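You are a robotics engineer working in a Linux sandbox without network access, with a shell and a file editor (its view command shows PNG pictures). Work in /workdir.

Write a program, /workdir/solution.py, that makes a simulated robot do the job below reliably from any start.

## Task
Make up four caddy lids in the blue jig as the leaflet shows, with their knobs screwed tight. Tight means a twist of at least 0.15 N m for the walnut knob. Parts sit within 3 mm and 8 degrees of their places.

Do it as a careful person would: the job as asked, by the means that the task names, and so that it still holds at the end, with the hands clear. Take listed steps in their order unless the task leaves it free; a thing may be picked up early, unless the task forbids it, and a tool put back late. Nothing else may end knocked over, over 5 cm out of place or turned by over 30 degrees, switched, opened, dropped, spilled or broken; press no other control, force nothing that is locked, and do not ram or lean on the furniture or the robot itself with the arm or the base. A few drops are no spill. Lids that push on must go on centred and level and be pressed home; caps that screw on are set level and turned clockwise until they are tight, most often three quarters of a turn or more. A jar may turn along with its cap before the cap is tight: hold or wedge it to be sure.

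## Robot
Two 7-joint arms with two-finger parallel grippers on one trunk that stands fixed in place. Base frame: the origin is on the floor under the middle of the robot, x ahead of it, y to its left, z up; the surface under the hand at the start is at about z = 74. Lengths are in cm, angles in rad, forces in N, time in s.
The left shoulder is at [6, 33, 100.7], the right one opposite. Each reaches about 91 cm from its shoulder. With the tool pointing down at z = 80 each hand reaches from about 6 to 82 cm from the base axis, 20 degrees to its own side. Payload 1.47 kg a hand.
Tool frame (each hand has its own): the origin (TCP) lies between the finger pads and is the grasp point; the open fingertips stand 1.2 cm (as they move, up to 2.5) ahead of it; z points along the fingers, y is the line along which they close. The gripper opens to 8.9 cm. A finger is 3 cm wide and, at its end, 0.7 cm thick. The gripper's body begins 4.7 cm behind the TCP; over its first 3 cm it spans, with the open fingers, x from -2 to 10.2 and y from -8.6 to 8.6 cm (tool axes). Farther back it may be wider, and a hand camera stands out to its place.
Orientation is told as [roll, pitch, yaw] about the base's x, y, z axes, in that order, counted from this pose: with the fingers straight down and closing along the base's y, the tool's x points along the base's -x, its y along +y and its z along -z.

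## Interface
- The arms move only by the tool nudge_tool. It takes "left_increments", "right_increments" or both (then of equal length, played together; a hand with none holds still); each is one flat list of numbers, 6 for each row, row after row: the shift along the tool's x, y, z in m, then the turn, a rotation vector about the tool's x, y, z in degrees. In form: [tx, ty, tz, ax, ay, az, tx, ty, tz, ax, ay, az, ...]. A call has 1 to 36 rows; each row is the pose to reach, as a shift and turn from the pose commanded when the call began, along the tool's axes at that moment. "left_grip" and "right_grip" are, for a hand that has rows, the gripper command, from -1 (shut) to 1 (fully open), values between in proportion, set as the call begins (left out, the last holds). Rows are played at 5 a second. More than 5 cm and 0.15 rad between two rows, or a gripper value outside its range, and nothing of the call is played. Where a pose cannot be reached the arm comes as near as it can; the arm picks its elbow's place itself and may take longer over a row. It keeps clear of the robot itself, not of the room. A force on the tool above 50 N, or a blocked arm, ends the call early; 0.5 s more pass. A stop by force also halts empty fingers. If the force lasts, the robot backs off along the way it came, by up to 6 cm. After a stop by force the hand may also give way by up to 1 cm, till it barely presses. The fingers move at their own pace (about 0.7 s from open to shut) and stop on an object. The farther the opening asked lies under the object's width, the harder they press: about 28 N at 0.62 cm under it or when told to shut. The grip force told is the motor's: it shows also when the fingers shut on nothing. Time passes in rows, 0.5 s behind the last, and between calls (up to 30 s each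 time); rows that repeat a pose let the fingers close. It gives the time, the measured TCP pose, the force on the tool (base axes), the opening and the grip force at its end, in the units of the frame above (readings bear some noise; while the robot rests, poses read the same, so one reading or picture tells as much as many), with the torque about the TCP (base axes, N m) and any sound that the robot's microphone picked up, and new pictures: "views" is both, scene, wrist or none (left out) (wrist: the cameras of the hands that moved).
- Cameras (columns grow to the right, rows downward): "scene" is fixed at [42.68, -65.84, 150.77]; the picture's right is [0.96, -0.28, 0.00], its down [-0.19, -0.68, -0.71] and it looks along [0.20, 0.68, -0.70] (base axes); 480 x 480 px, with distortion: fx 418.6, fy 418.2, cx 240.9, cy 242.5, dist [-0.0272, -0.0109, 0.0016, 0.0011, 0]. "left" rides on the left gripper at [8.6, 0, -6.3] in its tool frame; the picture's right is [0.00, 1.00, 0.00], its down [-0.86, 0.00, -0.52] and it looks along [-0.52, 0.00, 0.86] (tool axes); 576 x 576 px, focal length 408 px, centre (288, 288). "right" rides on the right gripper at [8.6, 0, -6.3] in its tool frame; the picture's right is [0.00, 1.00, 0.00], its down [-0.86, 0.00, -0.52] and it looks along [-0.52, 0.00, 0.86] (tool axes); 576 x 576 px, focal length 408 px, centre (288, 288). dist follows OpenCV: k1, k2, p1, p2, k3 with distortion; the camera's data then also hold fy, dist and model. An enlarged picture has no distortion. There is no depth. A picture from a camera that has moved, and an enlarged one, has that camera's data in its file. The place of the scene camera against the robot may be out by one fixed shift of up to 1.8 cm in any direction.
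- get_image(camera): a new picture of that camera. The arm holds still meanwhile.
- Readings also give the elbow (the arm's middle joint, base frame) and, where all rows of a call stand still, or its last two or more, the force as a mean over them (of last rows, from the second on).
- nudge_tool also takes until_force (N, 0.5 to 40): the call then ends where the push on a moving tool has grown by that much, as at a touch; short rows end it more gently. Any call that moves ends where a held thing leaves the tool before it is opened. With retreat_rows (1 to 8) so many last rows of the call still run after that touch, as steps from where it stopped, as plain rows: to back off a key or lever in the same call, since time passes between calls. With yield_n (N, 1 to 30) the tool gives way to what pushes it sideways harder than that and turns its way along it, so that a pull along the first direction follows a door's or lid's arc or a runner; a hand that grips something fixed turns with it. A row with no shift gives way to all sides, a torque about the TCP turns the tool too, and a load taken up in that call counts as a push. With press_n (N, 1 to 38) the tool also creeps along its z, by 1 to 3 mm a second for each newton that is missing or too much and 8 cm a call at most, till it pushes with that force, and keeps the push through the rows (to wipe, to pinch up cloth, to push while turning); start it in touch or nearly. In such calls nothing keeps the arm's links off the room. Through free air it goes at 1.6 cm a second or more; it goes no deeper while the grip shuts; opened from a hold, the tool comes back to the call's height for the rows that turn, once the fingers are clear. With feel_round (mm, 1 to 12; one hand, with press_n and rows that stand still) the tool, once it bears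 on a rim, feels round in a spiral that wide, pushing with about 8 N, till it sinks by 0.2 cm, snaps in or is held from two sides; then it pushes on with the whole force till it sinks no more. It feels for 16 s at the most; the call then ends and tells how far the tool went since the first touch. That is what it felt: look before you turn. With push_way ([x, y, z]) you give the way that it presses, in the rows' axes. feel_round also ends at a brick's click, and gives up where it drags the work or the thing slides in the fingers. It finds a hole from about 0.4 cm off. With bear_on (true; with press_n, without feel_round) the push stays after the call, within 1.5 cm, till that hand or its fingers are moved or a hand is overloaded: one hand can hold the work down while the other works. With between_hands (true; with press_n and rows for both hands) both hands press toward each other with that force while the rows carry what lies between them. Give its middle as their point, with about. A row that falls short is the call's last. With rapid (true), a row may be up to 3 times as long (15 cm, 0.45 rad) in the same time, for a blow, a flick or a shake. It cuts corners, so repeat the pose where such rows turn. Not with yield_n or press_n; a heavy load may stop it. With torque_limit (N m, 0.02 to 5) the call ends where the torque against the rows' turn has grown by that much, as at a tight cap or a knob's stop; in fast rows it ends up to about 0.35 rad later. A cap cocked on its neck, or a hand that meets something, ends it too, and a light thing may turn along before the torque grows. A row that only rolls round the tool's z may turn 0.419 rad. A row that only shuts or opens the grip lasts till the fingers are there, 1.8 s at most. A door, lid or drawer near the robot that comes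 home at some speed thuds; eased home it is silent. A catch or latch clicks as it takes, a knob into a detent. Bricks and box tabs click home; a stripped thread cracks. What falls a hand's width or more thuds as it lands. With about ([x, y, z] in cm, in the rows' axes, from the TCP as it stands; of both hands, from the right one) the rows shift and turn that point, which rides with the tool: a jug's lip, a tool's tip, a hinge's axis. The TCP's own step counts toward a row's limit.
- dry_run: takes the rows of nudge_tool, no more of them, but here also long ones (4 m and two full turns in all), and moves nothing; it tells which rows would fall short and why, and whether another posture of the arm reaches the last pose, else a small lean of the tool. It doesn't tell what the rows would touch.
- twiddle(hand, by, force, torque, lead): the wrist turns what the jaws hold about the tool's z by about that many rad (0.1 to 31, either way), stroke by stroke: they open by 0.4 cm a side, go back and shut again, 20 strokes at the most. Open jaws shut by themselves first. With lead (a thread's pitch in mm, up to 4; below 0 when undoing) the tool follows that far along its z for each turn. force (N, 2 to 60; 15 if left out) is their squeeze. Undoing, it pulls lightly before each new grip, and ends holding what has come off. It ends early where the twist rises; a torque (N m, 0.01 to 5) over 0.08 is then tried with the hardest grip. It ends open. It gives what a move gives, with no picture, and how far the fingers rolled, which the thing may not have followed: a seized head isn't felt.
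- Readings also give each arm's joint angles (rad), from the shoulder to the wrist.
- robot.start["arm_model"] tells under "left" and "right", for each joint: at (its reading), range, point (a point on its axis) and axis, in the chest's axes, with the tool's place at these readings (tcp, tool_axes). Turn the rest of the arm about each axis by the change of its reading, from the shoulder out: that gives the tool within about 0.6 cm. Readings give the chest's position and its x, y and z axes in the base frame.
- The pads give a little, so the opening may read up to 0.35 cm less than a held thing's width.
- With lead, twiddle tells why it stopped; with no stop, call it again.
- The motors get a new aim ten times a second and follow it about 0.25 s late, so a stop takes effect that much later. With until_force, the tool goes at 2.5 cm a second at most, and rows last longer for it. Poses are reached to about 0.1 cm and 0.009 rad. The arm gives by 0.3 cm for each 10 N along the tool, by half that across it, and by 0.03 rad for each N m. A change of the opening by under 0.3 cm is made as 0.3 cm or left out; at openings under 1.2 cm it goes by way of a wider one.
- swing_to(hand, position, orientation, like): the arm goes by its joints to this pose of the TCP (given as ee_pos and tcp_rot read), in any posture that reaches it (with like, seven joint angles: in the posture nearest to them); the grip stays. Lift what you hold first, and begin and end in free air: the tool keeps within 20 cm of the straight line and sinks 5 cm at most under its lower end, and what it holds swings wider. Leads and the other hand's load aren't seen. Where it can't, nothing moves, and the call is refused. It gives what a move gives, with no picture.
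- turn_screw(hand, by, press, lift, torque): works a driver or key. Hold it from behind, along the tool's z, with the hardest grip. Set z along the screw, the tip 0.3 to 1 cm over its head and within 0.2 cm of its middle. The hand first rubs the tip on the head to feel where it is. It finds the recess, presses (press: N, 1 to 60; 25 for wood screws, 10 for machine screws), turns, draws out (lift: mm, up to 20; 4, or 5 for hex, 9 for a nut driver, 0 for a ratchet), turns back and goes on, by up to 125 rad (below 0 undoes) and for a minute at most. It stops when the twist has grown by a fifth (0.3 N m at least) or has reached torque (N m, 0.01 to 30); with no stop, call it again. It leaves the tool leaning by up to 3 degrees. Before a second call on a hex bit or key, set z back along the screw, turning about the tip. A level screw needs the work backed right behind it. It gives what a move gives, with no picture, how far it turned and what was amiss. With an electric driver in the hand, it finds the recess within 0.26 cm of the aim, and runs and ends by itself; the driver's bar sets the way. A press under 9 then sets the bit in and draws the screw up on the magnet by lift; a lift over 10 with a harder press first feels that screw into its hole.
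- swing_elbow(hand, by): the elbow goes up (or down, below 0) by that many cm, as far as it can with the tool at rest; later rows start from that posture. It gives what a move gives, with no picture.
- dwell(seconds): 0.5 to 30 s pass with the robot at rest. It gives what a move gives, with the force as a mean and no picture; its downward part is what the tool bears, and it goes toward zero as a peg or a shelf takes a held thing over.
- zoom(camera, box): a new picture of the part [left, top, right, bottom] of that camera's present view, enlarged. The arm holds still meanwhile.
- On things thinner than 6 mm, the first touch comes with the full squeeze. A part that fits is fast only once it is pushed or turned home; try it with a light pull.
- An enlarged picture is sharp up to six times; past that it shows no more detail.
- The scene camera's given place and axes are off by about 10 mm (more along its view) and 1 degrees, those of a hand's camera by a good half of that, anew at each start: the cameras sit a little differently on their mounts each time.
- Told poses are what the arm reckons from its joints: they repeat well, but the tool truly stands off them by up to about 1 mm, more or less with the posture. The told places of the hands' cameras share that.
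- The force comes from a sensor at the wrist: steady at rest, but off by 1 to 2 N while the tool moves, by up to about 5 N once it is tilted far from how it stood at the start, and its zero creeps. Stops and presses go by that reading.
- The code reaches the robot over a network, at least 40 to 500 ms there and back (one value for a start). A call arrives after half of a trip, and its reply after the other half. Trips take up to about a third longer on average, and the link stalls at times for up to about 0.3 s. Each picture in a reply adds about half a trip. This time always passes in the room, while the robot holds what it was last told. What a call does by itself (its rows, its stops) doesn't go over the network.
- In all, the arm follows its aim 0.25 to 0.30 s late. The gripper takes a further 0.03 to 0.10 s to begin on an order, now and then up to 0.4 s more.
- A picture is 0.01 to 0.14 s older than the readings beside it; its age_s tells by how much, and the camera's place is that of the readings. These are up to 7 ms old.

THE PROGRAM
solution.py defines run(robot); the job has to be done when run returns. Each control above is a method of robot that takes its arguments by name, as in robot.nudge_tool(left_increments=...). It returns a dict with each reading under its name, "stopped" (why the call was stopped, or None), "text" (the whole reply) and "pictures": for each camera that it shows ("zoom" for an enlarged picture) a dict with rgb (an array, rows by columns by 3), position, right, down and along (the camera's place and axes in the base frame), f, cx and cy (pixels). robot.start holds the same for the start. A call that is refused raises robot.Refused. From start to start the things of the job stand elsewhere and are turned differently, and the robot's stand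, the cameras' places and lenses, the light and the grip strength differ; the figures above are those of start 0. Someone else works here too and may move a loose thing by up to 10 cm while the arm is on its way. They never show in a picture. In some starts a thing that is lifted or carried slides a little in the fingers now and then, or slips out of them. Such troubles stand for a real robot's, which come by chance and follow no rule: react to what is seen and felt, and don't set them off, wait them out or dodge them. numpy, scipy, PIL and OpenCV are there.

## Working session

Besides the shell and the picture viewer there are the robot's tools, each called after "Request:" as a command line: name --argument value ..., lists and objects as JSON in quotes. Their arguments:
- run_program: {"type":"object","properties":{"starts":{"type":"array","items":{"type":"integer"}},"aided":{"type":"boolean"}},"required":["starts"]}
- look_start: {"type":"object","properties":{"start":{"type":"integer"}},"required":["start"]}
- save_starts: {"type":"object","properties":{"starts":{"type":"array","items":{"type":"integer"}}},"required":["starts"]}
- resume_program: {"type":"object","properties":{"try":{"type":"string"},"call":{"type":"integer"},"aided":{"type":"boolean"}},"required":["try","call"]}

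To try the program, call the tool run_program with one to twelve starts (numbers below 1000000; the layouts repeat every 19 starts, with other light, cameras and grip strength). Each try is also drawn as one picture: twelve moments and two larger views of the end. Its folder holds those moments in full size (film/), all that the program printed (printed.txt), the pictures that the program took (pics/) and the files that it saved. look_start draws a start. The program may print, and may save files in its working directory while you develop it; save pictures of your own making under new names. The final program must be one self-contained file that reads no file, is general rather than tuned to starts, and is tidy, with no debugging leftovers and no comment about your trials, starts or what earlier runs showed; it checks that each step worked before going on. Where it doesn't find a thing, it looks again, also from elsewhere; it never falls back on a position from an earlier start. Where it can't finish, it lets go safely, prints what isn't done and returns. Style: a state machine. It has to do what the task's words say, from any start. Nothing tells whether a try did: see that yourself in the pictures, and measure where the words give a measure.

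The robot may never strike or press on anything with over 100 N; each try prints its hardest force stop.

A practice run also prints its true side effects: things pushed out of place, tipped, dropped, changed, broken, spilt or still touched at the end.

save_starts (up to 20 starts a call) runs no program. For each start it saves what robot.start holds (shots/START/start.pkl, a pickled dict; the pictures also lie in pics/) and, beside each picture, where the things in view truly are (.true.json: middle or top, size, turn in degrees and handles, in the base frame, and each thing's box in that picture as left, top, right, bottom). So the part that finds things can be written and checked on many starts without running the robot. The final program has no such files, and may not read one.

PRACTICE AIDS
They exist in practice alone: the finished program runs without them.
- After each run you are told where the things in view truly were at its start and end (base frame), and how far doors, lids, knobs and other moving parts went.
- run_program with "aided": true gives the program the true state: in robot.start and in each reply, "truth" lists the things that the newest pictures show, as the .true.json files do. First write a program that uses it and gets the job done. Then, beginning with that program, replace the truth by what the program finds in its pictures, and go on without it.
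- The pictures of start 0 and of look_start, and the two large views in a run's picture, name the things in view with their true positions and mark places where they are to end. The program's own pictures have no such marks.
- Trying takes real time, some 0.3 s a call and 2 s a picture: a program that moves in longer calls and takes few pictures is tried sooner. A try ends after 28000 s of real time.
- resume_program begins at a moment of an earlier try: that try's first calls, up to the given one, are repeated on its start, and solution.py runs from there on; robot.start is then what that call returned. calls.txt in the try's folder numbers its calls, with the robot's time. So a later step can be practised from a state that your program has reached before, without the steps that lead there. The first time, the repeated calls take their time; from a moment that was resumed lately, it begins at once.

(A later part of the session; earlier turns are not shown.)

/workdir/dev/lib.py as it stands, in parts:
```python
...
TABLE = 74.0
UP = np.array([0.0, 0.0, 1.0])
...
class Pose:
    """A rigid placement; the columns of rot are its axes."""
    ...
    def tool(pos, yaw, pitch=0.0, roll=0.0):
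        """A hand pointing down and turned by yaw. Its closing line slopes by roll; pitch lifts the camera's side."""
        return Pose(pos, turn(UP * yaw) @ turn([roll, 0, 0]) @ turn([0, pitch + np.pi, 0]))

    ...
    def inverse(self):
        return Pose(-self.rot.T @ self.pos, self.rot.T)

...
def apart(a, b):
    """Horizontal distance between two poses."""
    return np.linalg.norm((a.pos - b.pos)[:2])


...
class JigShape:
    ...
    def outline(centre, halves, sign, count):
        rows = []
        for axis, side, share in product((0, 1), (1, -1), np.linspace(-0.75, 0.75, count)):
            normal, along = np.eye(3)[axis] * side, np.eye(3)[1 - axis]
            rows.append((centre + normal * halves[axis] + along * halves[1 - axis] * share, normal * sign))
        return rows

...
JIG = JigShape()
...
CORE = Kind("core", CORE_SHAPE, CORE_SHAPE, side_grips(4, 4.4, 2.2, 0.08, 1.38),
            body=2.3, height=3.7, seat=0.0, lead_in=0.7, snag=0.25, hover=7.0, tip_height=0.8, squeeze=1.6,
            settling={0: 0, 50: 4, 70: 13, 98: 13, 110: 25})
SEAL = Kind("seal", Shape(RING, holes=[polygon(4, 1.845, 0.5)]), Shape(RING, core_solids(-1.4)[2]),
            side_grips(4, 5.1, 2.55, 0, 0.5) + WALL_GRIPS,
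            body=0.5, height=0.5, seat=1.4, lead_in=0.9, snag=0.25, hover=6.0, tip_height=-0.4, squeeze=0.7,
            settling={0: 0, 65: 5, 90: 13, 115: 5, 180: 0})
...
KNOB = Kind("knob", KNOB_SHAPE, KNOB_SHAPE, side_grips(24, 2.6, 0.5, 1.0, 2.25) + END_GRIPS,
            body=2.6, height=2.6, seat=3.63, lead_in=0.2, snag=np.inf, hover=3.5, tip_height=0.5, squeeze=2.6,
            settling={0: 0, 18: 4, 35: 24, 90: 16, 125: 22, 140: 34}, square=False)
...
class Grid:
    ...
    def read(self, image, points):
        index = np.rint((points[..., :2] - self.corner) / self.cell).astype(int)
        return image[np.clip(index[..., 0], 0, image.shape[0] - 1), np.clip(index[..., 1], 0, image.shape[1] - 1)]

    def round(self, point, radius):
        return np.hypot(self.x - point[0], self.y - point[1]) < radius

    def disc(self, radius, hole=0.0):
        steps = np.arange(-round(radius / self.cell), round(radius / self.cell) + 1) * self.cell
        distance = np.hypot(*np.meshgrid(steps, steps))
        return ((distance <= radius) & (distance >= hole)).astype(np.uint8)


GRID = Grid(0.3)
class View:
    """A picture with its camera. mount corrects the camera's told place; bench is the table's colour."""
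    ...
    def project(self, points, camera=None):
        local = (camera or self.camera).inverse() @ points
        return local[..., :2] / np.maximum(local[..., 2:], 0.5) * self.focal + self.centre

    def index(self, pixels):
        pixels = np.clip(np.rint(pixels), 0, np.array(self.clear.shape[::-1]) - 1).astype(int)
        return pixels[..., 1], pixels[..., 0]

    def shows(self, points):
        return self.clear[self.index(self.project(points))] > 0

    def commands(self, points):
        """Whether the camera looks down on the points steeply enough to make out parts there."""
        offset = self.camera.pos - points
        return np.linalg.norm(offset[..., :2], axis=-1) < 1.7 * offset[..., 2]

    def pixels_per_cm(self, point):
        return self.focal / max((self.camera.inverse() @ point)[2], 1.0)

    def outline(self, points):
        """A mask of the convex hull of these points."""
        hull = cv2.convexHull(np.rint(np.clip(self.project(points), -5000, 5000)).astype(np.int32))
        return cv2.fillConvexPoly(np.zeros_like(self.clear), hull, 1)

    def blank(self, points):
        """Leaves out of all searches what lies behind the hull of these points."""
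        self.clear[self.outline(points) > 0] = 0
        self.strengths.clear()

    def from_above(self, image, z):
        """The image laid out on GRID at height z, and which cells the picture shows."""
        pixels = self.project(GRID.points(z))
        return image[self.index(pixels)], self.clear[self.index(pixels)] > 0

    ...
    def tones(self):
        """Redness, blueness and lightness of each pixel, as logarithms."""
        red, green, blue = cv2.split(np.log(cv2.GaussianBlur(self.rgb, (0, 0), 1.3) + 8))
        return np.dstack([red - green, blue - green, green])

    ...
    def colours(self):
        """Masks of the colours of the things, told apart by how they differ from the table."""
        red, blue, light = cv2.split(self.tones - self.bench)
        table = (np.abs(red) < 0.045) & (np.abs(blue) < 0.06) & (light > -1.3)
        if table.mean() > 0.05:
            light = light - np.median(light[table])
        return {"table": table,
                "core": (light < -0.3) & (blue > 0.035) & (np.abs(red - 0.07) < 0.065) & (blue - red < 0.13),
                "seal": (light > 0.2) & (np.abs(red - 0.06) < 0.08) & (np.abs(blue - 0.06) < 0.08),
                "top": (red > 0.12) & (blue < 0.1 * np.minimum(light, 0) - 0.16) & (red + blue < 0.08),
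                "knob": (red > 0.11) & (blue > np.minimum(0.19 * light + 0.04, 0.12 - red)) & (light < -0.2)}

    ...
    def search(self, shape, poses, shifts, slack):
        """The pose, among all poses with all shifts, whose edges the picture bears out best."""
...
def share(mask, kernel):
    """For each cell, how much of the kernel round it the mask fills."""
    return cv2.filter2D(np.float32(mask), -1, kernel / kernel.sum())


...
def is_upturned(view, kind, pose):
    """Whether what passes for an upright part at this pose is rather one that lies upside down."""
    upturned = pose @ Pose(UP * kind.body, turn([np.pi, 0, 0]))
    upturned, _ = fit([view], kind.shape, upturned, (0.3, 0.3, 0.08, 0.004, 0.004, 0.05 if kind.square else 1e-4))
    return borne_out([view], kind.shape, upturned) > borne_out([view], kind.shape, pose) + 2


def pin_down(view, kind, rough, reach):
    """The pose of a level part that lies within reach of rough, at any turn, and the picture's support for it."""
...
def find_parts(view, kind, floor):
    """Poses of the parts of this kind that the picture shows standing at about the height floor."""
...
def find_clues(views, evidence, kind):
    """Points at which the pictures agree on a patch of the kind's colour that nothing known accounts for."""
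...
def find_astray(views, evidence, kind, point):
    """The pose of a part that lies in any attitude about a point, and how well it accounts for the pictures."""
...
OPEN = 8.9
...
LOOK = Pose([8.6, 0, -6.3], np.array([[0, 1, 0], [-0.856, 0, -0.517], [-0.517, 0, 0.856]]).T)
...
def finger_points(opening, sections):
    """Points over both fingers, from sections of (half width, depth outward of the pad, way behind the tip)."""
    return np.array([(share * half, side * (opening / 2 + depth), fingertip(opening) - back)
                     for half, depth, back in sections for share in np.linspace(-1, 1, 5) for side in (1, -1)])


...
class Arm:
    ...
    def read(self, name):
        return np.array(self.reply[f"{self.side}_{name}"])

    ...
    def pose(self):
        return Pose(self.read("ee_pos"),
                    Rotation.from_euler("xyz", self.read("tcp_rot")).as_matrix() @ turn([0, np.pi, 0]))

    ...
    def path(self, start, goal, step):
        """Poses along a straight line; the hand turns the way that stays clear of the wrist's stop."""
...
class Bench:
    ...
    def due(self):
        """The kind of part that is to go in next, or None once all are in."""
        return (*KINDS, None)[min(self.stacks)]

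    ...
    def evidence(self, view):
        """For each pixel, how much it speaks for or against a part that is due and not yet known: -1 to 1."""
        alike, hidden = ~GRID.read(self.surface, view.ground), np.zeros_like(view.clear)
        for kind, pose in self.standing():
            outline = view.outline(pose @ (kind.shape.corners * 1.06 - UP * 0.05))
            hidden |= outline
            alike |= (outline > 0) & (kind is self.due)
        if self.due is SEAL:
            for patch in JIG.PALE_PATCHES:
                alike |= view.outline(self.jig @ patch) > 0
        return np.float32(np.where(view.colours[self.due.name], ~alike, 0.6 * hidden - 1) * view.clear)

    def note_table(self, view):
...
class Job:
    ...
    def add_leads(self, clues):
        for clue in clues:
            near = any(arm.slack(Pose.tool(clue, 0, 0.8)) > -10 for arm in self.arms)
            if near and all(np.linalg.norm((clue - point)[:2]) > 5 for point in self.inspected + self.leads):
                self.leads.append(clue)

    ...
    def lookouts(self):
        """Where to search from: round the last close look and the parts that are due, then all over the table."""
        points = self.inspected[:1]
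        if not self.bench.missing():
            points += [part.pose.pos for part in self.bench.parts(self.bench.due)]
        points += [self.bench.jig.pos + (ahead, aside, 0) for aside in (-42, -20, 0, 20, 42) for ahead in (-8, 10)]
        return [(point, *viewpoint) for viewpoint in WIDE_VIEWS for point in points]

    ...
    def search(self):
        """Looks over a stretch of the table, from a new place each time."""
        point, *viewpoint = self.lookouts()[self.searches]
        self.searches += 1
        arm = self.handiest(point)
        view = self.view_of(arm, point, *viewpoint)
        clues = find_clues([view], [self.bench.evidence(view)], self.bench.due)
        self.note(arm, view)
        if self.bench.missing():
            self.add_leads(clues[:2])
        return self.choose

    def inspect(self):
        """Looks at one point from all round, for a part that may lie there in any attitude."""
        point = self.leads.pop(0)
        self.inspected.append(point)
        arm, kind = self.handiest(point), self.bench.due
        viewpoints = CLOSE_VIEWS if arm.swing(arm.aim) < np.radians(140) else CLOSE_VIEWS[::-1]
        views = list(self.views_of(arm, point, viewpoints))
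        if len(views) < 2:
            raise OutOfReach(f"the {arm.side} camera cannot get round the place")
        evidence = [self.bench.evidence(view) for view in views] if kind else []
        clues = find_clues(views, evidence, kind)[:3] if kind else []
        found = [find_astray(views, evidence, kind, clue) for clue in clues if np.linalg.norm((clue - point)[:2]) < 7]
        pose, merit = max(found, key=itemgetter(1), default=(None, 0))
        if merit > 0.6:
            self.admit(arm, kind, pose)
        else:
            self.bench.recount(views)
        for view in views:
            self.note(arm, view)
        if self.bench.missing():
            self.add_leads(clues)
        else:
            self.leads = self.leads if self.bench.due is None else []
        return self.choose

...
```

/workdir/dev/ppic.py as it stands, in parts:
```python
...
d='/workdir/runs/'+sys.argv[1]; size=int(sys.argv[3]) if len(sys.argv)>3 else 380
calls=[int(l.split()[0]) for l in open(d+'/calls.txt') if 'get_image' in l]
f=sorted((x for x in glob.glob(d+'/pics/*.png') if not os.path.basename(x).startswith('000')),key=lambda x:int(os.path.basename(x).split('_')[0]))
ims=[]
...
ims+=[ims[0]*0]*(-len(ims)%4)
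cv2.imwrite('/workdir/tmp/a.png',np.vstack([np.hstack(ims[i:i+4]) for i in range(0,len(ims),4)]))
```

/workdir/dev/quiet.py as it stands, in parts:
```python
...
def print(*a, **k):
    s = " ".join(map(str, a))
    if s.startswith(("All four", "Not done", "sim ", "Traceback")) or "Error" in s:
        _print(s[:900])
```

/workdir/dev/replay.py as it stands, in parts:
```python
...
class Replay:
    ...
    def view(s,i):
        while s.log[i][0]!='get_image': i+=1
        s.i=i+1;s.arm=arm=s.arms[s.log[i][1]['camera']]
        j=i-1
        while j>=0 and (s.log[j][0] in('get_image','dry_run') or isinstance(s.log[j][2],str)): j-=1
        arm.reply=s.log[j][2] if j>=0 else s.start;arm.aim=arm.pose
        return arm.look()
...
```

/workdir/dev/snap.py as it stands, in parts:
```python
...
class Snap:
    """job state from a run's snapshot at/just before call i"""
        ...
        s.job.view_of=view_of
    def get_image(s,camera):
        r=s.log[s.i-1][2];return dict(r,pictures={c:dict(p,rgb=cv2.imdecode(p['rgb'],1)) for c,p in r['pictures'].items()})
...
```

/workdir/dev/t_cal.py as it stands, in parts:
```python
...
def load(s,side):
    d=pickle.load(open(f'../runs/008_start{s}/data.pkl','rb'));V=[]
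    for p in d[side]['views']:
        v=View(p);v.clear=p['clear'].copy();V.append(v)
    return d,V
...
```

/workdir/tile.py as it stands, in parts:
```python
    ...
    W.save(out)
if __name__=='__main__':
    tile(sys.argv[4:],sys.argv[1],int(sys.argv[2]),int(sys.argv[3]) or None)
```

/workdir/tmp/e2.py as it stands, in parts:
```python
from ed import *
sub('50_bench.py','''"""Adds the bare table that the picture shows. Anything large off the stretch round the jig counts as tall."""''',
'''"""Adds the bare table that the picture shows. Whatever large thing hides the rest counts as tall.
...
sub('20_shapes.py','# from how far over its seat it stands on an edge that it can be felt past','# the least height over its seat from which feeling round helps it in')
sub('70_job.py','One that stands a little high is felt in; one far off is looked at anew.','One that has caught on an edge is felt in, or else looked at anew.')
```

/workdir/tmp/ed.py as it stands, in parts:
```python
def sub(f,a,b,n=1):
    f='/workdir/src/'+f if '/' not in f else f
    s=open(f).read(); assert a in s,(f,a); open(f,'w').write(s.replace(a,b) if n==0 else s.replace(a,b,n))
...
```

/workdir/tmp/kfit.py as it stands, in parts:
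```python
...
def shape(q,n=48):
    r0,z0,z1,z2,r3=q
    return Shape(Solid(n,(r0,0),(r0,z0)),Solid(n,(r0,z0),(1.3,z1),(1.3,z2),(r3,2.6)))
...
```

```bash
cd /workdir; ls runs/025_start912345/pics | sed -n 1,12p | tr '\n' ' '; cat $(ls runs/025_start912345/pics/*left.json | sed -n 3p) | tr -d ' \n' | cut -c1-400; echo; grep -n "choose seal" runs/026_start912345/trace.txt | head -3 | cut -c1-120
cat > tmp/f1.py <<'EOF'
from snap import *
import glob,os,json,re
d='/workdir/runs/025_start912345'
calls=[int(l.split()[0]) for l in open(d+'/calls.txt') if 'get_image' in l]
F=sorted((x for x in glob.glob(d+'/pics/*.png') if not os.path.basename(x).startswith('000')),key=lambda x:int(os.path.basename(x).split('_')[0]))
k=int(re.search(r'#(\d+)',[l for l in open('/workdir/runs/026_start912345/trace.txt') if 'choose seal' in l][0])[1])
s=Snap('026_start912345',k,'choose'); b=s.bench
b.stacks=[1,1,2,1]; b.loose=[p for p in b.loose if p.kind is not SEAL or p.pose.pos[1]>30]
def pv(c,opening=OPEN):
    f=F[calls.index(c)]; j=json.load(open(f[:-3]+'json')); arm=s.arms['left' if 'left' in f else 'right']
    j['rgb']=cv2.imread(f)[...,::-1]
    v=View(j,arm.mount,arm.bench); tool=v.told@LOOK.inverse()
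    fingers = finger_points(opening, ((1.2, -0.05, -0.25), (1.2, 0.9, -0.25), (1.6, -0.05, 1),(1.6, 1.6, 1), (1.6, -0.05, 6), (2.2, 5, 5)))
    for side in (1,-1): v.blank(tool@fingers[fingers[:,1]*side>0])
    return v
if __name__=='__main__':
    V=[pv(c) for c in (168,171,174,177)]; E=[b.evidence(v) for v in V]
    cl=find_clues(V,E,SEAL); print(cl)
    for c in cl[:3]+[np.array([57.2,-5.2,77.0])]:
        p,m=find_astray(V,E,SEAL,c); print(c,p@SEAL.middle,np.degrees(p.tilt),m)
    cv2.imwrite('tmp/a.png',cv2.resize(np.hstack([np.uint8(127+127*e) for e in E]),None,fx=.66,fy=.66,interpolation=cv2.INTER_AREA))
EOF
OMP_NUM_THREADS=1 PYTHONPATH=dev:tmp:$PYTHONPATH python tmp/f1.py 2>&1 | tail -8
```

```text
000_left.json 000_left.png 000_right.json 000_right.png 000_scene.json 000_scene.png 009_right.json 009_right.png 013_right.json 013_right.png 016_right.json 016_right.png {"position":[51.57,-0.1,93.73],"right":[-0.0968,0.9953,0.0016],"down":[0.851,0.0819,0.5187],"along":[0.5161,0.0515,-0.855],"f":407.7,"cx":288.0,"cy":288.0,"age_s":0.038}

60:   299 #168-168 choose seal [71.54 23.81 75.5 ] left cost 0.2 pitch 0 swing 186>204 pocket 0 
70:   331 #185-185 choose seal [63.64 24.1  75.5 ] left cost 0.2 pitch 0 swing 187>215 pocket 3 
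80:   371 #201-201 choose seal [63.96 33.1  75.5 ] left cost 0.2 pitch 0 swing 178>208 pocket 2 
[array([ 64.2, -14.2,  74.5]), array([ 62.4, -17.8,  74.5]), array([ 60.3, -13.3,  79.5]), array([57. , -5.2, 77.5]), array([ 63.6, -10.3,  79.5]), array([63. , 16.1, 74.5]), array([73.5, 14.3, 74.5]), array([61.5, 11.9, 77.5]), array([ 67.5, -12.1,  74.5]), array([70.8, 10.4, 77.5])]
[ 64.2 -14.2  74.5] [ 63.52 -14.44  75.42] 20.280743072723553 -0.0
[ 62.4 -17.8  74.5] [ 63.64 -14.29  75.29] 19.591831212625035 -0.0
[ 60.3 -13.3  79.5] [ 63.97 -14.24  76.05] 32.24652634391661 -0.0
[57.2 -5.2 77. ] [57.02 -5.26 76.95] 20.750039847698957 0.9016318978865941
```

View /workdir/tmp/a.png

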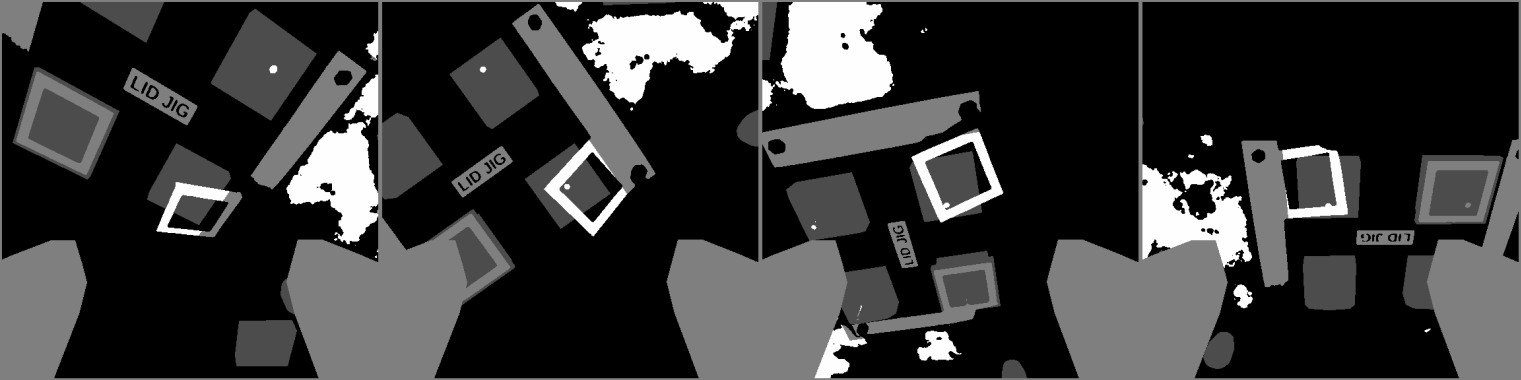

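```bash
cd /workdir; cat > tmp/f2.py <<'EOF'
from f1 import *
def hat(v,n):
    l=v.tones[...,2]; return cv2.morphologyEx(l,cv2.MORPH_TOPHAT,np.ones((n,n),np.uint8))
rows=[]
for c in (168,171,174,177,347,353,182,321):
    v=pv(c); m=v.colours['seal']; h=hat(v,45)
    im=np.uint8(v.rgb*.5)[...,::-1].copy()
    im[m]=(0,0,255); im[m&(h>.12)]=(0,255,255); im[m&(h>.2)]=(255,255,0); im[m&(h>.3)]=(255,255,255)
    rows.append(cv2.resize(im,(380,380),interpolation=cv2.INTER_AREA))
cv2.imwrite('tmp/a.png',np.vstack([np.hstack(rows[:4]),np.hstack(rows[4:])]))
EOF
OMP_NUM_THREADS=1 PYTHONPATH=dev:tmp:$PYTHONPATH python tmp/f2.py 2>&1 | tail -8; grep -h "find_astray" runs/02[2-6]*/trace.txt | awk '{print ($NF>0.6)?"ok":"low"}' | sort | uniq -c; grep -c " search" runs/02[236]*/trace.txt | sed 's/runs.//;s/.trace.txt//' | tr '\n' ' '
```

```text
      9 low
     56 ok
022_start1008:0 022_start1009:0 022_start1010:0 022_start1012:0 022_start1013:2 022_start1014:0 022_start1016:0 022_start1020:0 022_start1021:2 022_start1022:0 022_start1025:0 022_start1030:3 023_start2000:0 023_start2001:3 023_start2002:0 023_start2003:0 023_start2004:0 023_start2005:0 023_start2006:0 023_start2007:0 023_start2008:0 023_start2009:2 023_start2010:0 023_start2011:0 026_start912345:16 
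```

View /workdir/tmp/a.png

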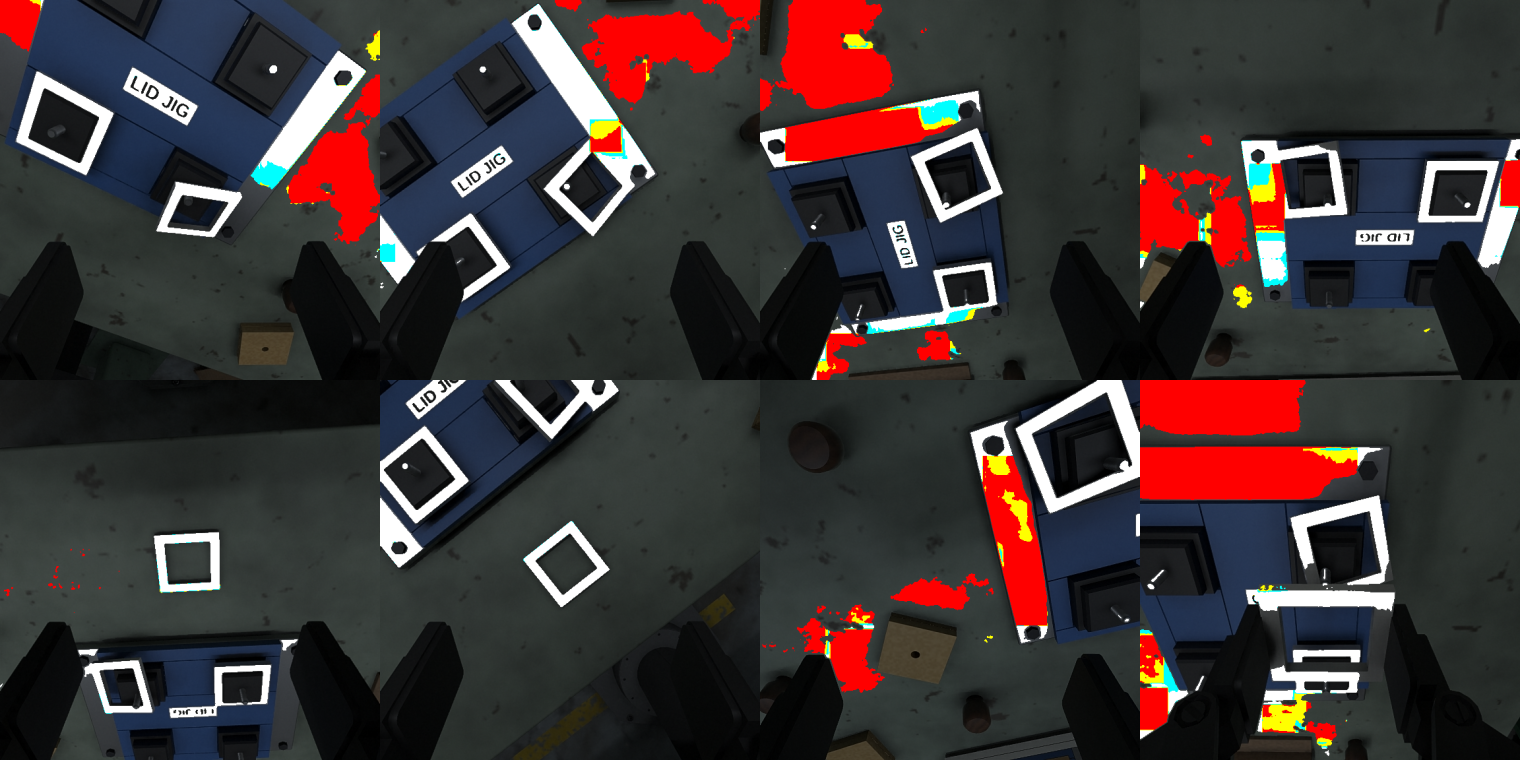

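```bash
cd /workdir; cp dev/lib.py tmp/lib_old.py; cat > tmp/e3.py <<'EOF'
from ed import *
sub('30_view.py','''        """Masks of the colours of the things, told apart by how they differ from the table."""
''','''        """Masks of the colours of the things, told apart by how they differ from the table.

        Brightly lit table may be as pale as a seal, but only a seal's wall is narrow as well.
        """
''')
sub('30_view.py','''        return {"table": table,
''','''        pale = (light > 0.2) & (np.abs(red - 0.06) < 0.08) & (np.abs(blue - 0.06) < 0.08)
        narrow = cv2.morphologyEx(light, cv2.MORPH_TOPHAT, np.ones((45, 45), np.uint8)) > 0.2
        return {"table": table, "pale": pale,
''')
sub('30_view.py','''"seal": (light > 0.2) & (np.abs(red - 0.06) < 0.08) & (np.abs(blue - 0.06) < 0.08),''','''"seal": pale & narrow,''')
sub('50_bench.py','''        if self.due is SEAL:
            for patch in JIG.PALE_PATCHES:
                alike |= view.outline(self.jig @ patch) > 0
        return np.float32(np.where(view.colours[self.due.name], ~alike, 0.6 * hidden - 1) * view.clear)
''','''        against = 0.6 * hidden - 1
        if self.due is SEAL:
            against[view.colours["pale"]] = 0
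            for patch in JIG.PALE_PATCHES:
                alike |= view.outline(self.jig @ patch) > 0
        return np.float32(np.where(view.colours[self.due.name], ~alike, against) * view.clear)
''')
sub('70_job.py','''        clues = find_clues(views, evidence, kind)[:3] if kind else []
        found = [find_astray(views, evidence, kind, clue) for clue in clues if np.linalg.norm((clue - point)[:2]) < 7]
        pose, merit = max(found, key=itemgetter(1), default=(None, 0))
''','''        clues = find_clues(views, evidence, kind) if kind else []
        near = [clue for clue in clues if np.linalg.norm((clue - point)[:2]) < 7]
        pose, merit = max((find_astray(views, evidence, kind, clue) for clue in near[:3]),
                          key=itemgetter(1), default=(None, 0))
''')
sub('70_job.py','''            self.add_leads(clues)
''','''            self.add_leads(clues[:3])
''')
sub('70_job.py','''        """Looks over a stretch of the table, from a new place each time."""
''','''        """Looks over a stretch of the table, from a new place each time. The last resort is to look in each pocket."""
''')
sub('70_job.py','''            self.add_leads(clues[:2])
''','''            self.add_leads(clues[:2])
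            if self.searches == len(self.lookouts()):
                self.add_leads(arm.jig @ (JIG.POCKETS + UP * CORE.body))
''')
EOF
PYTHONPATH=tmp:$PYTHONPATH python tmp/e3.py; dev/mk.sh dev/wrap.py; awk 'length>120' src/*.py; export OMP_NUM_THREADS=1; PYTHONPATH=dev:tmp:$PYTHONPATH python tmp/f1.py 2>&1 | tail -8 | cut -c1-250; sed -n '/!! carry/,+45p' runs/026_start912345/trace.txt | cut -c1-130 | grep -v "find_held\|find_seated" | head -50
```

```text
[array([57. , -5.2, 77.5]), array([60.3, -3.1, 76.5])]
[57.  -5.2 77.5] [57.02 -5.26 76.95] 20.46137272755874 0.8979959549506505
[60.3 -3.1 76.5] [57.02 -5.26 76.95] 21.824504310050052 0.8976641805966695
[57.2 -5.2 77. ] [57.02 -5.26 76.95] 20.750039847698957 0.8993867399295171
   !! carry the right hand was stopped in row 10 (right hand): the held thing left the tool; the commanded pose is now the measure
   836 #431-434 carry  
   839 #434-436 recover  
   854 #436-448 inspect [3, 4, 4, 3] [0, 0, 0, 1] leads [[58.5, 2.3, 77.5]] 
   869 #448-460 inspect [3, 4, 4, 3] [0, 0, 0, 1] leads [] 
   873 #460-463 search [3, 4, 4, 3] [0, 0, 0, 1] leads [] 
   877 #463-466 search [3, 4, 4, 3] [0, 0, 0, 1] leads [] 
   881 #466-469 search [3, 4, 4, 3] [0, 0, 0, 1] leads [] 
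   884 #469-472 search [3, 4, 4, 3] [0, 0, 0, 1] leads [] 
   886 #472-475 search [3, 4, 4, 3] [0, 0, 0, 1] leads [] 
   890 #475-478 search [3, 4, 4, 3] [0, 0, 0, 1] leads [[61.2, 26.3, 75.3]] 
           find_astray at [61.5 26.  74.5] -> [62.88 25.78 75.23] tilt 87 merit -0.00
           find_astray at [61.8 31.4 74.5] -> [61.3  32.26 75.3 ] tilt 90 merit -0.00
           find_astray at [64.2 31.1 75.5] -> [60.66 31.04 75.68] tilt 100 merit -0.00
   908 #478-492 inspect [3, 4, 4, 3] [0, 0, 0, 1] leads [[61.8, 31.4, 74.5]] cpu 10
           find_astray at [61.5 26.  74.5] -> [60.54 25.07 75.49] tilt 95 merit -0.00
           find_astray at [61.8 31.1 74.5] -> [63.08 31.17 75.04] tilt 77 merit -0.00
           find_astray at [63.9 26.  74.5] -> [60.71 24.46 75.09] tilt 80 merit -0.00
   931 #492-504 inspect [3, 4, 4, 3] [0, 0, 0, 1] leads [] cpu 9
   943 #504-507 search [3, 4, 4, 3] [0, 0, 0, 1] leads [] 
   946 #507-510 search [3, 4, 4, 3] [0, 0, 0, 1] leads [[67.2, 35.3, 75.3]] 
           find_astray at [62.1 35.9 74.5] -> [62.42 34.35 74.88] tilt 70 merit 0.00
           find_astray at [65.1 35.6 74.5] -> [64.49 35.88 74.63] tilt 44 merit 0.00
   960 #510-522 inspect [3, 4, 4, 3] [0, 0, 0, 1] leads [] cpu 8
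   975 #522-528 search [3, 4, 4, 3] [0, 0, 0, 1] leads [] 
   979 #528-531 search [3, 4, 4, 3] [0, 0, 0, 1] leads [] 
   983 #531-534 search [3, 4, 4, 3] [0, 0, 0, 1] leads [] 
   991 #534-539 search [3, 4, 4, 3] [0, 0, 0, 1] leads [] 
   995 #539-542 search [3, 4, 4, 3] [0, 0, 0, 1] leads [] 
   998 #542-545 search [3, 4, 4, 3] [0, 0, 0, 1] leads [] 
  1002 #545-548 search [3, 4, 4, 3] [0, 0, 0, 1] leads [] 
  1005 #548-551 search [3, 4, 4, 3] [0, 0, 0, 2] leads [] 
  1005 #551-551 choose knob [54.92 21.81 74.03] left cost 0.1 pitch 0 swing 238>249 pocket 0 
  1020 #551-556 approach [54.86 21.76 73.99] 
  1026 #556-559 take w 2.57 f 27.0 held [0.   0.   3.06] 
  1030 #559-562 carry  
  1030 #562-563 align w 2.57 seat [ 0.03  0.04 -0.05] 
  1036 #563-565 insert h -0.00 off [ 0.01 -0.04] F [-0.3 -1.4  0.1] 
  1040 #565-567 start_thread  
           find_rise 0.27 lift [-0.01  0.03  0.39]
  1049 #567-576 try_thread  
  1109 #576-600 screw  
  1125 #600-613 tighten {2: 0.199, 1: 0.202, 0: 0.21} 
```

```bash
cd /workdir; grep -n "calibrate\|choose knob\|!!\|inspect" runs/026_start912345/trace.txt | cut -c1-140 | head -24; cat > tmp/k1.py <<'EOF'
from snap import *
run='026_start912345'
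s=Snap(run,460,'choose'); b=s.bench
P=np.array([55,21.9,74.]); ims=[]
for i,(n,k,r) in enumerate(s.log[:556]):
    if n!='get_image': continue
    v=s.view(i)
    if not (v.shows(Pose(P)@KNOB.shape.corners).all() and v.commands(P)): continue
    f=[p for p in find_parts(v,KNOB,TABLE) if apart(p,Pose(P))<1]
    z,half=TABLE+.7*KNOB.body,1.3
    col,seen=v.from_above(v.colours['knob'],z); col&=seen; ar=GRID.disc(1.5*half+1.6,1.5*half+.7)
    a,c=share(col,GRID.disc(.9*half)),share(col,ar); m=a-1.5*c; near=GRID.round(P,1.0)
    al=share(v.from_above(v.colours['table'],z)[0]|~seen,ar)
    po,su=pin_down(v,KNOB,P,.9)
    print(i,len(f),'ppc %.0f in %.2f around %.2f match %.2f alone %.2f sup %.2f up %s'%(v.pixels_per_cm(P),GRID.read(a,P),GRID.read(c,P),m[near].max(),GRID.read(al,P),su,is_upturned(v,KNOB,po)))
    x,y=v.project(P+UP*1.3).astype(int); R=int(4.5*v.pixels_per_cm(P))
    im=np.uint8(v.rgb)[...,::-1].copy(); im2=im.copy(); im2[v.colours['knob']]=(0,0,255)
    cr=lambda q:cv2.resize(cv2.getRectSubPix(q,(2*R,2*R),(float(x),float(y))),(150,150))
    t=np.vstack([cr(im),cr(im2)]); cv2.putText(t,str(i),(2,14),0,.5,(0,255,255)); ims.append(t)
ims=ims[:10]+ims[-10:] if len(ims)>20 else ims
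ims+=[ims[0]*0]*(-len(ims)%10)
cv2.imwrite('tmp/a.png',np.vstack([np.hstack(ims[i:i+10]) for i in range(0,len(ims),10)]))
EOF
OMP_NUM_THREADS=1 PYTHONPATH=dev:tmp:$PYTHONPATH python tmp/k1.py 2>&1 | tail -40
```

```text
2:    42 #0-29 calibrate [-0.2  -0.68  0.5 ] [-0.09  0.48  0.12] [63.04  0.99 74.79] [1, 0, 4, 2] cpu 6
3:    80 #29-55 calibrate [ 0.1   0.4  -0.13] [0.38 0.18 0.08] [62.89  0.92 74.82] [4, 4, 4, 3] cpu 5
6:   !! take the core is not in the left hand
10:   110 #63-75 inspect [0, 0, 0, 0] [4, 4, 4, 3] leads [] cpu 16
16:   !! align the core does not lie properly in the fingers
23:   167 #93-105 inspect [0, 0, 0, 0] [4, 4, 4, 3] leads [] cpu 11
146:   571 #301-301 choose knob [ 70.18 -32.56  74.  ] right cost 0.0 pitch 0 swing 60>97 pocket 2 cpu 7
164:   688 #360-360 choose knob [ 53.   -19.    74.03] right cost 0.0 pitch 0 swing 92>100 pocket 1 cpu 6
180:   816 #425-425 choose knob [ 77.91 -15.96  74.06] right cost 1.5 pitch 10 swing 178>104 pocket 3 
183:   !! carry the right hand was stopped in row 10 (right hand): the held thing left the tool; the commanded pose is now the measured one
186:   854 #436-448 inspect [3, 4, 4, 3] [0, 0, 0, 1] leads [[58.5, 2.3, 77.5]] 
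187:   869 #448-460 inspect [3, 4, 4, 3] [0, 0, 0, 1] leads [] 
197:   908 #478-492 inspect [3, 4, 4, 3] [0, 0, 0, 1] leads [[61.8, 31.4, 74.5]] cpu 10
201:   931 #492-504 inspect [3, 4, 4, 3] [0, 0, 0, 1] leads [] cpu 9
206:   960 #510-522 inspect [3, 4, 4, 3] [0, 0, 0, 1] leads [] cpu 8
215:  1005 #551-551 choose knob [54.92 21.81 74.03] left cost 0.1 pitch 0 swing 238>249 pocket 0 
231:  1129 #616-616 choose knob [ 82.79 -43.88  74.  ] right cost 6.7 pitch -15 swing 337>45 pocket 3 
235:  1166 #627-639 inspect [4, 4, 4, 3] [0, 0, 0, 1] leads [] cpu 8
236:  1166 #639-639 choose knob ASTRAY [ 81.99 -45.28  75.27] right cost 25.1 pitch 0 swing 329>192 pocket None cpu 5
243:  1229 #656-668 inspect [4, 4, 4, 3] [0, 0, 0, 1] leads [] 
244:  1229 #668-668 choose knob ASTRAY [ 65.61 -29.23  75.27] right cost 7.7 pitch 0 swing 194>313 pocket None cpu 5
251:  1290 #689-701 inspect [4, 4, 4, 3] [0, 0, 0, 1] leads [] 
252:  1290 #701-701 choose knob [ 55.21 -29.12  73.99] right cost 0.0 pitch 0 swing 49>59 pocket 3 
268:  1442 #763-775 inspect [4, 4, 4, 4] [0, 0, 0, 0] leads [] 
19 1 ppc 12 in 0.98 around 0.05 match 0.94 alone 0.89 sup 0.84 up False
39 1 ppc 11 in 1.00 around 0.04 match 0.97 alone 0.94 sup 0.91 up False
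51 0 ppc 10 in 1.00 around 0.00 match 1.00 alone 1.00 sup 0.96 up True
54 1 ppc 10 in 1.00 around -0.00 match 1.00 alone 0.99 sup 0.91 up False
95 1 ppc 16 in 0.98 around 0.00 match 1.00 alone 0.98 sup 0.88 up False
98 1 ppc 18 in 1.00 around -0.00 match 1.00 alone 0.98 sup 0.75 up False
101 1 ppc 22 in 0.91 around 0.00 match 0.91 alone 1.00 sup 1.00 up False
104 1 ppc 19 in 0.82 around -0.00 match 0.82 alone 1.00 sup 0.88 up False
107 1 ppc 23 in 1.00 around 0.01 match 1.00 alone 0.97 sup 0.84 up False
172 1 ppc 14 in 1.00 around 0.03 match 0.98 alone 0.96 sup 0.76 up False
187 1 ppc 17 in 1.00 around 0.00 match 1.00 alone 0.99 sup 0.87 up False
259 0 ppc 15 in 0.00 around 0.00 match 0.27 alone 0.39 sup 0.23 up False
264 1 ppc 14 in 0.98 around 0.03 match 0.98 alone 0.95 sup 0.88 up False
477 1 ppc 11 in 0.98 around 0.00 match 1.00 alone 1.00 sup 0.94 up False
482 1 ppc 21 in 1.00 around 0.00 match 1.00 alone 1.00 sup 1.00 up False
485 1 ppc 19 in 1.00 around 0.00 match 1.00 alone 0.98 sup 0.82 up False
488 1 ppc 18 in 1.00 around 0.00 match 1.00 alone 0.98 sup 0.73 up False
491 1 ppc 16 in 1.00 around 0.00 match 1.00 alone 1.00 sup 0.88 up False
494 1 ppc 15 in 1.00 around 0.00 match 1.00 alone 0.99 sup 0.87 up False
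500 1 ppc 21 in 1.00 around 0.00 match 1.00 alone 0.98 sup 0.76 up False
506 1 ppc 12 in 1.00 around 0.00 match 1.00 alone 1.00 sup 0.88 up False
509 1 ppc 11 in 1.00 around -0.00 match 1.00 alone 1.00 sup 0.96 up False
521 1 ppc 14 in 1.00 around 0.02 match 0.98 alone 0.97 sup 0.86 up False
527 1 ppc 13 in 1.00 around 0.00 match 1.00 alone 1.00 sup 0.89 up False
530 1 ppc 13 in 1.00 around 0.00 match 1.00 alone 0.98 sup 0.92 up False
555 1 ppc 21 in 1.00 around 0.00 match 1.00 alone 0.97 sup 0.75 up False
```

View /workdir/tmp/a.png

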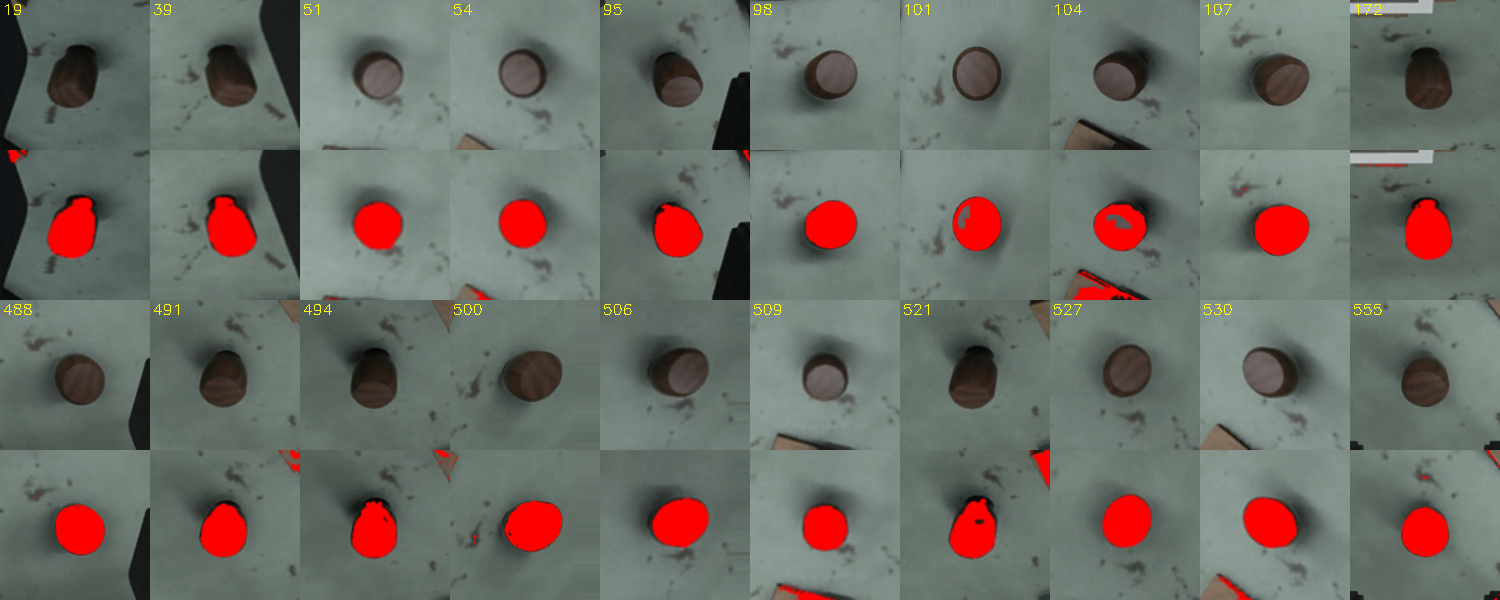

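```bash
cd /workdir && ls src dev tmp | head -120 && cat dev/mk.sh && diff -r tmp/src_v6 src
```

```text
dev:
base0.py
base1.py
calls.py
collect.py
colors.py
ends.py
fitjig.py
fitjig2.py
fitparts.py
fix_r4.npy
fk.py
geo.py
inject.py
jj.py
kin.py
lib.py
mk.sh
mounts.pkl
pic.py
ppic.py
quiet.py
rec.sh
replay.py
resume.py
snap.py
t.py
t_ast.py
t_cal.py
t_cal2.py
t_cal3.py
t_col.py
t_det.py
t_gap.py
t_hand.py
t_held.py
t_held2.py
t_jig.py
t_lean.py
t_plan.py
t_plan2.py
t_pull.py
t_relay.py
wrap.py

src:
10_head.py
20_shapes.py
30_view.py
35_find.py
40_arm.py
50_bench.py
60_plan.py
70_job.py

tmp:
a.png
b.png
bias.py
drops.py
e.py
e1.py
e2.py
e3.py
ed.py
f1.py
f2.py
final_v6.py
k1.py
kcollect.py
keval.py
kfit.py
kfit2.py
kn.py
kp.pkl
kv.py
l1.py
l2.py
l3.py
lib_old.py
o1
o2
q.py
r.py
scenes0.png
scenes1.png
slides.py
snd.py
src_v1
src_v2
src_v3
src_v4
src_v5
src_v6
stall.py
stall2.py
tones.pkl
under.py
#!/bin/bash
# usage: mk.sh [extra.py]   -> solution.py = program + extra
cd /workdir; cat src/*.py > dev/lib.py; cat src/*.py "$@" > solution.py
diff -r tmp/src_v6/30_view.py src/30_view.py
103c103,106
<         """Masks of the colours of the things, told apart by how they differ from the table."""
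---
>         """Masks of the colours of the things, told apart by how they differ from the table.
> 
>         Brightly lit table may be as pale as a seal, but only a seal's wall is narrow as well.
>         """
108c111,113
<         return {"table": table,
---
>         pale = (light > 0.2) & (np.abs(red - 0.06) < 0.08) & (np.abs(blue - 0.06) < 0.08)
>         narrow = cv2.morphologyEx(light, cv2.MORPH_TOPHAT, np.ones((45, 45), np.uint8)) > 0.2
>         return {"table": table, "pale": pale,
110c115
<                 "seal": (light > 0.2) & (np.abs(red - 0.06) < 0.08) & (np.abs(blue - 0.06) < 0.08),
---
>                 "seal": pale & narrow,
diff -r tmp/src_v6/50_bench.py src/50_bench.py
115a116
>         against = 0.6 * hidden - 1
116a118
>             against[view.colours["pale"]] = 0
119c121
<         return np.float32(np.where(view.colours[self.due.name], ~alike, 0.6 * hidden - 1) * view.clear)
---
>         return np.float32(np.where(view.colours[self.due.name], ~alike, against) * view.clear)
diff -r tmp/src_v6/70_job.py src/70_job.py
207c207
<         """Looks over a stretch of the table, from a new place each time."""
---
>         """Looks over a stretch of the table, from a new place each time. The last resort is to look in each pocket."""
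215a216,217
>             if self.searches == len(self.lookouts()):
>                 self.add_leads(arm.jig @ (JIG.POCKETS + UP * CORE.body))
228,230c230,233
<         clues = find_clues(views, evidence, kind)[:3] if kind else []
<         found = [find_astray(views, evidence, kind, clue) for clue in clues if np.linalg.norm((clue - point)[:2]) < 7]
<         pose, merit = max(found, key=itemgetter(1), default=(None, 0))
---
>         clues = find_clues(views, evidence, kind) if kind else []
>         near = [clue for clue in clues if np.linalg.norm((clue - point)[:2]) < 7]
>         pose, merit = max((find_astray(views, evidence, kind, clue) for clue in near[:3]),
>                           key=itemgetter(1), default=(None, 0))
238c241
<             self.add_leads(clues)
---
>             self.add_leads(clues[:3])
```

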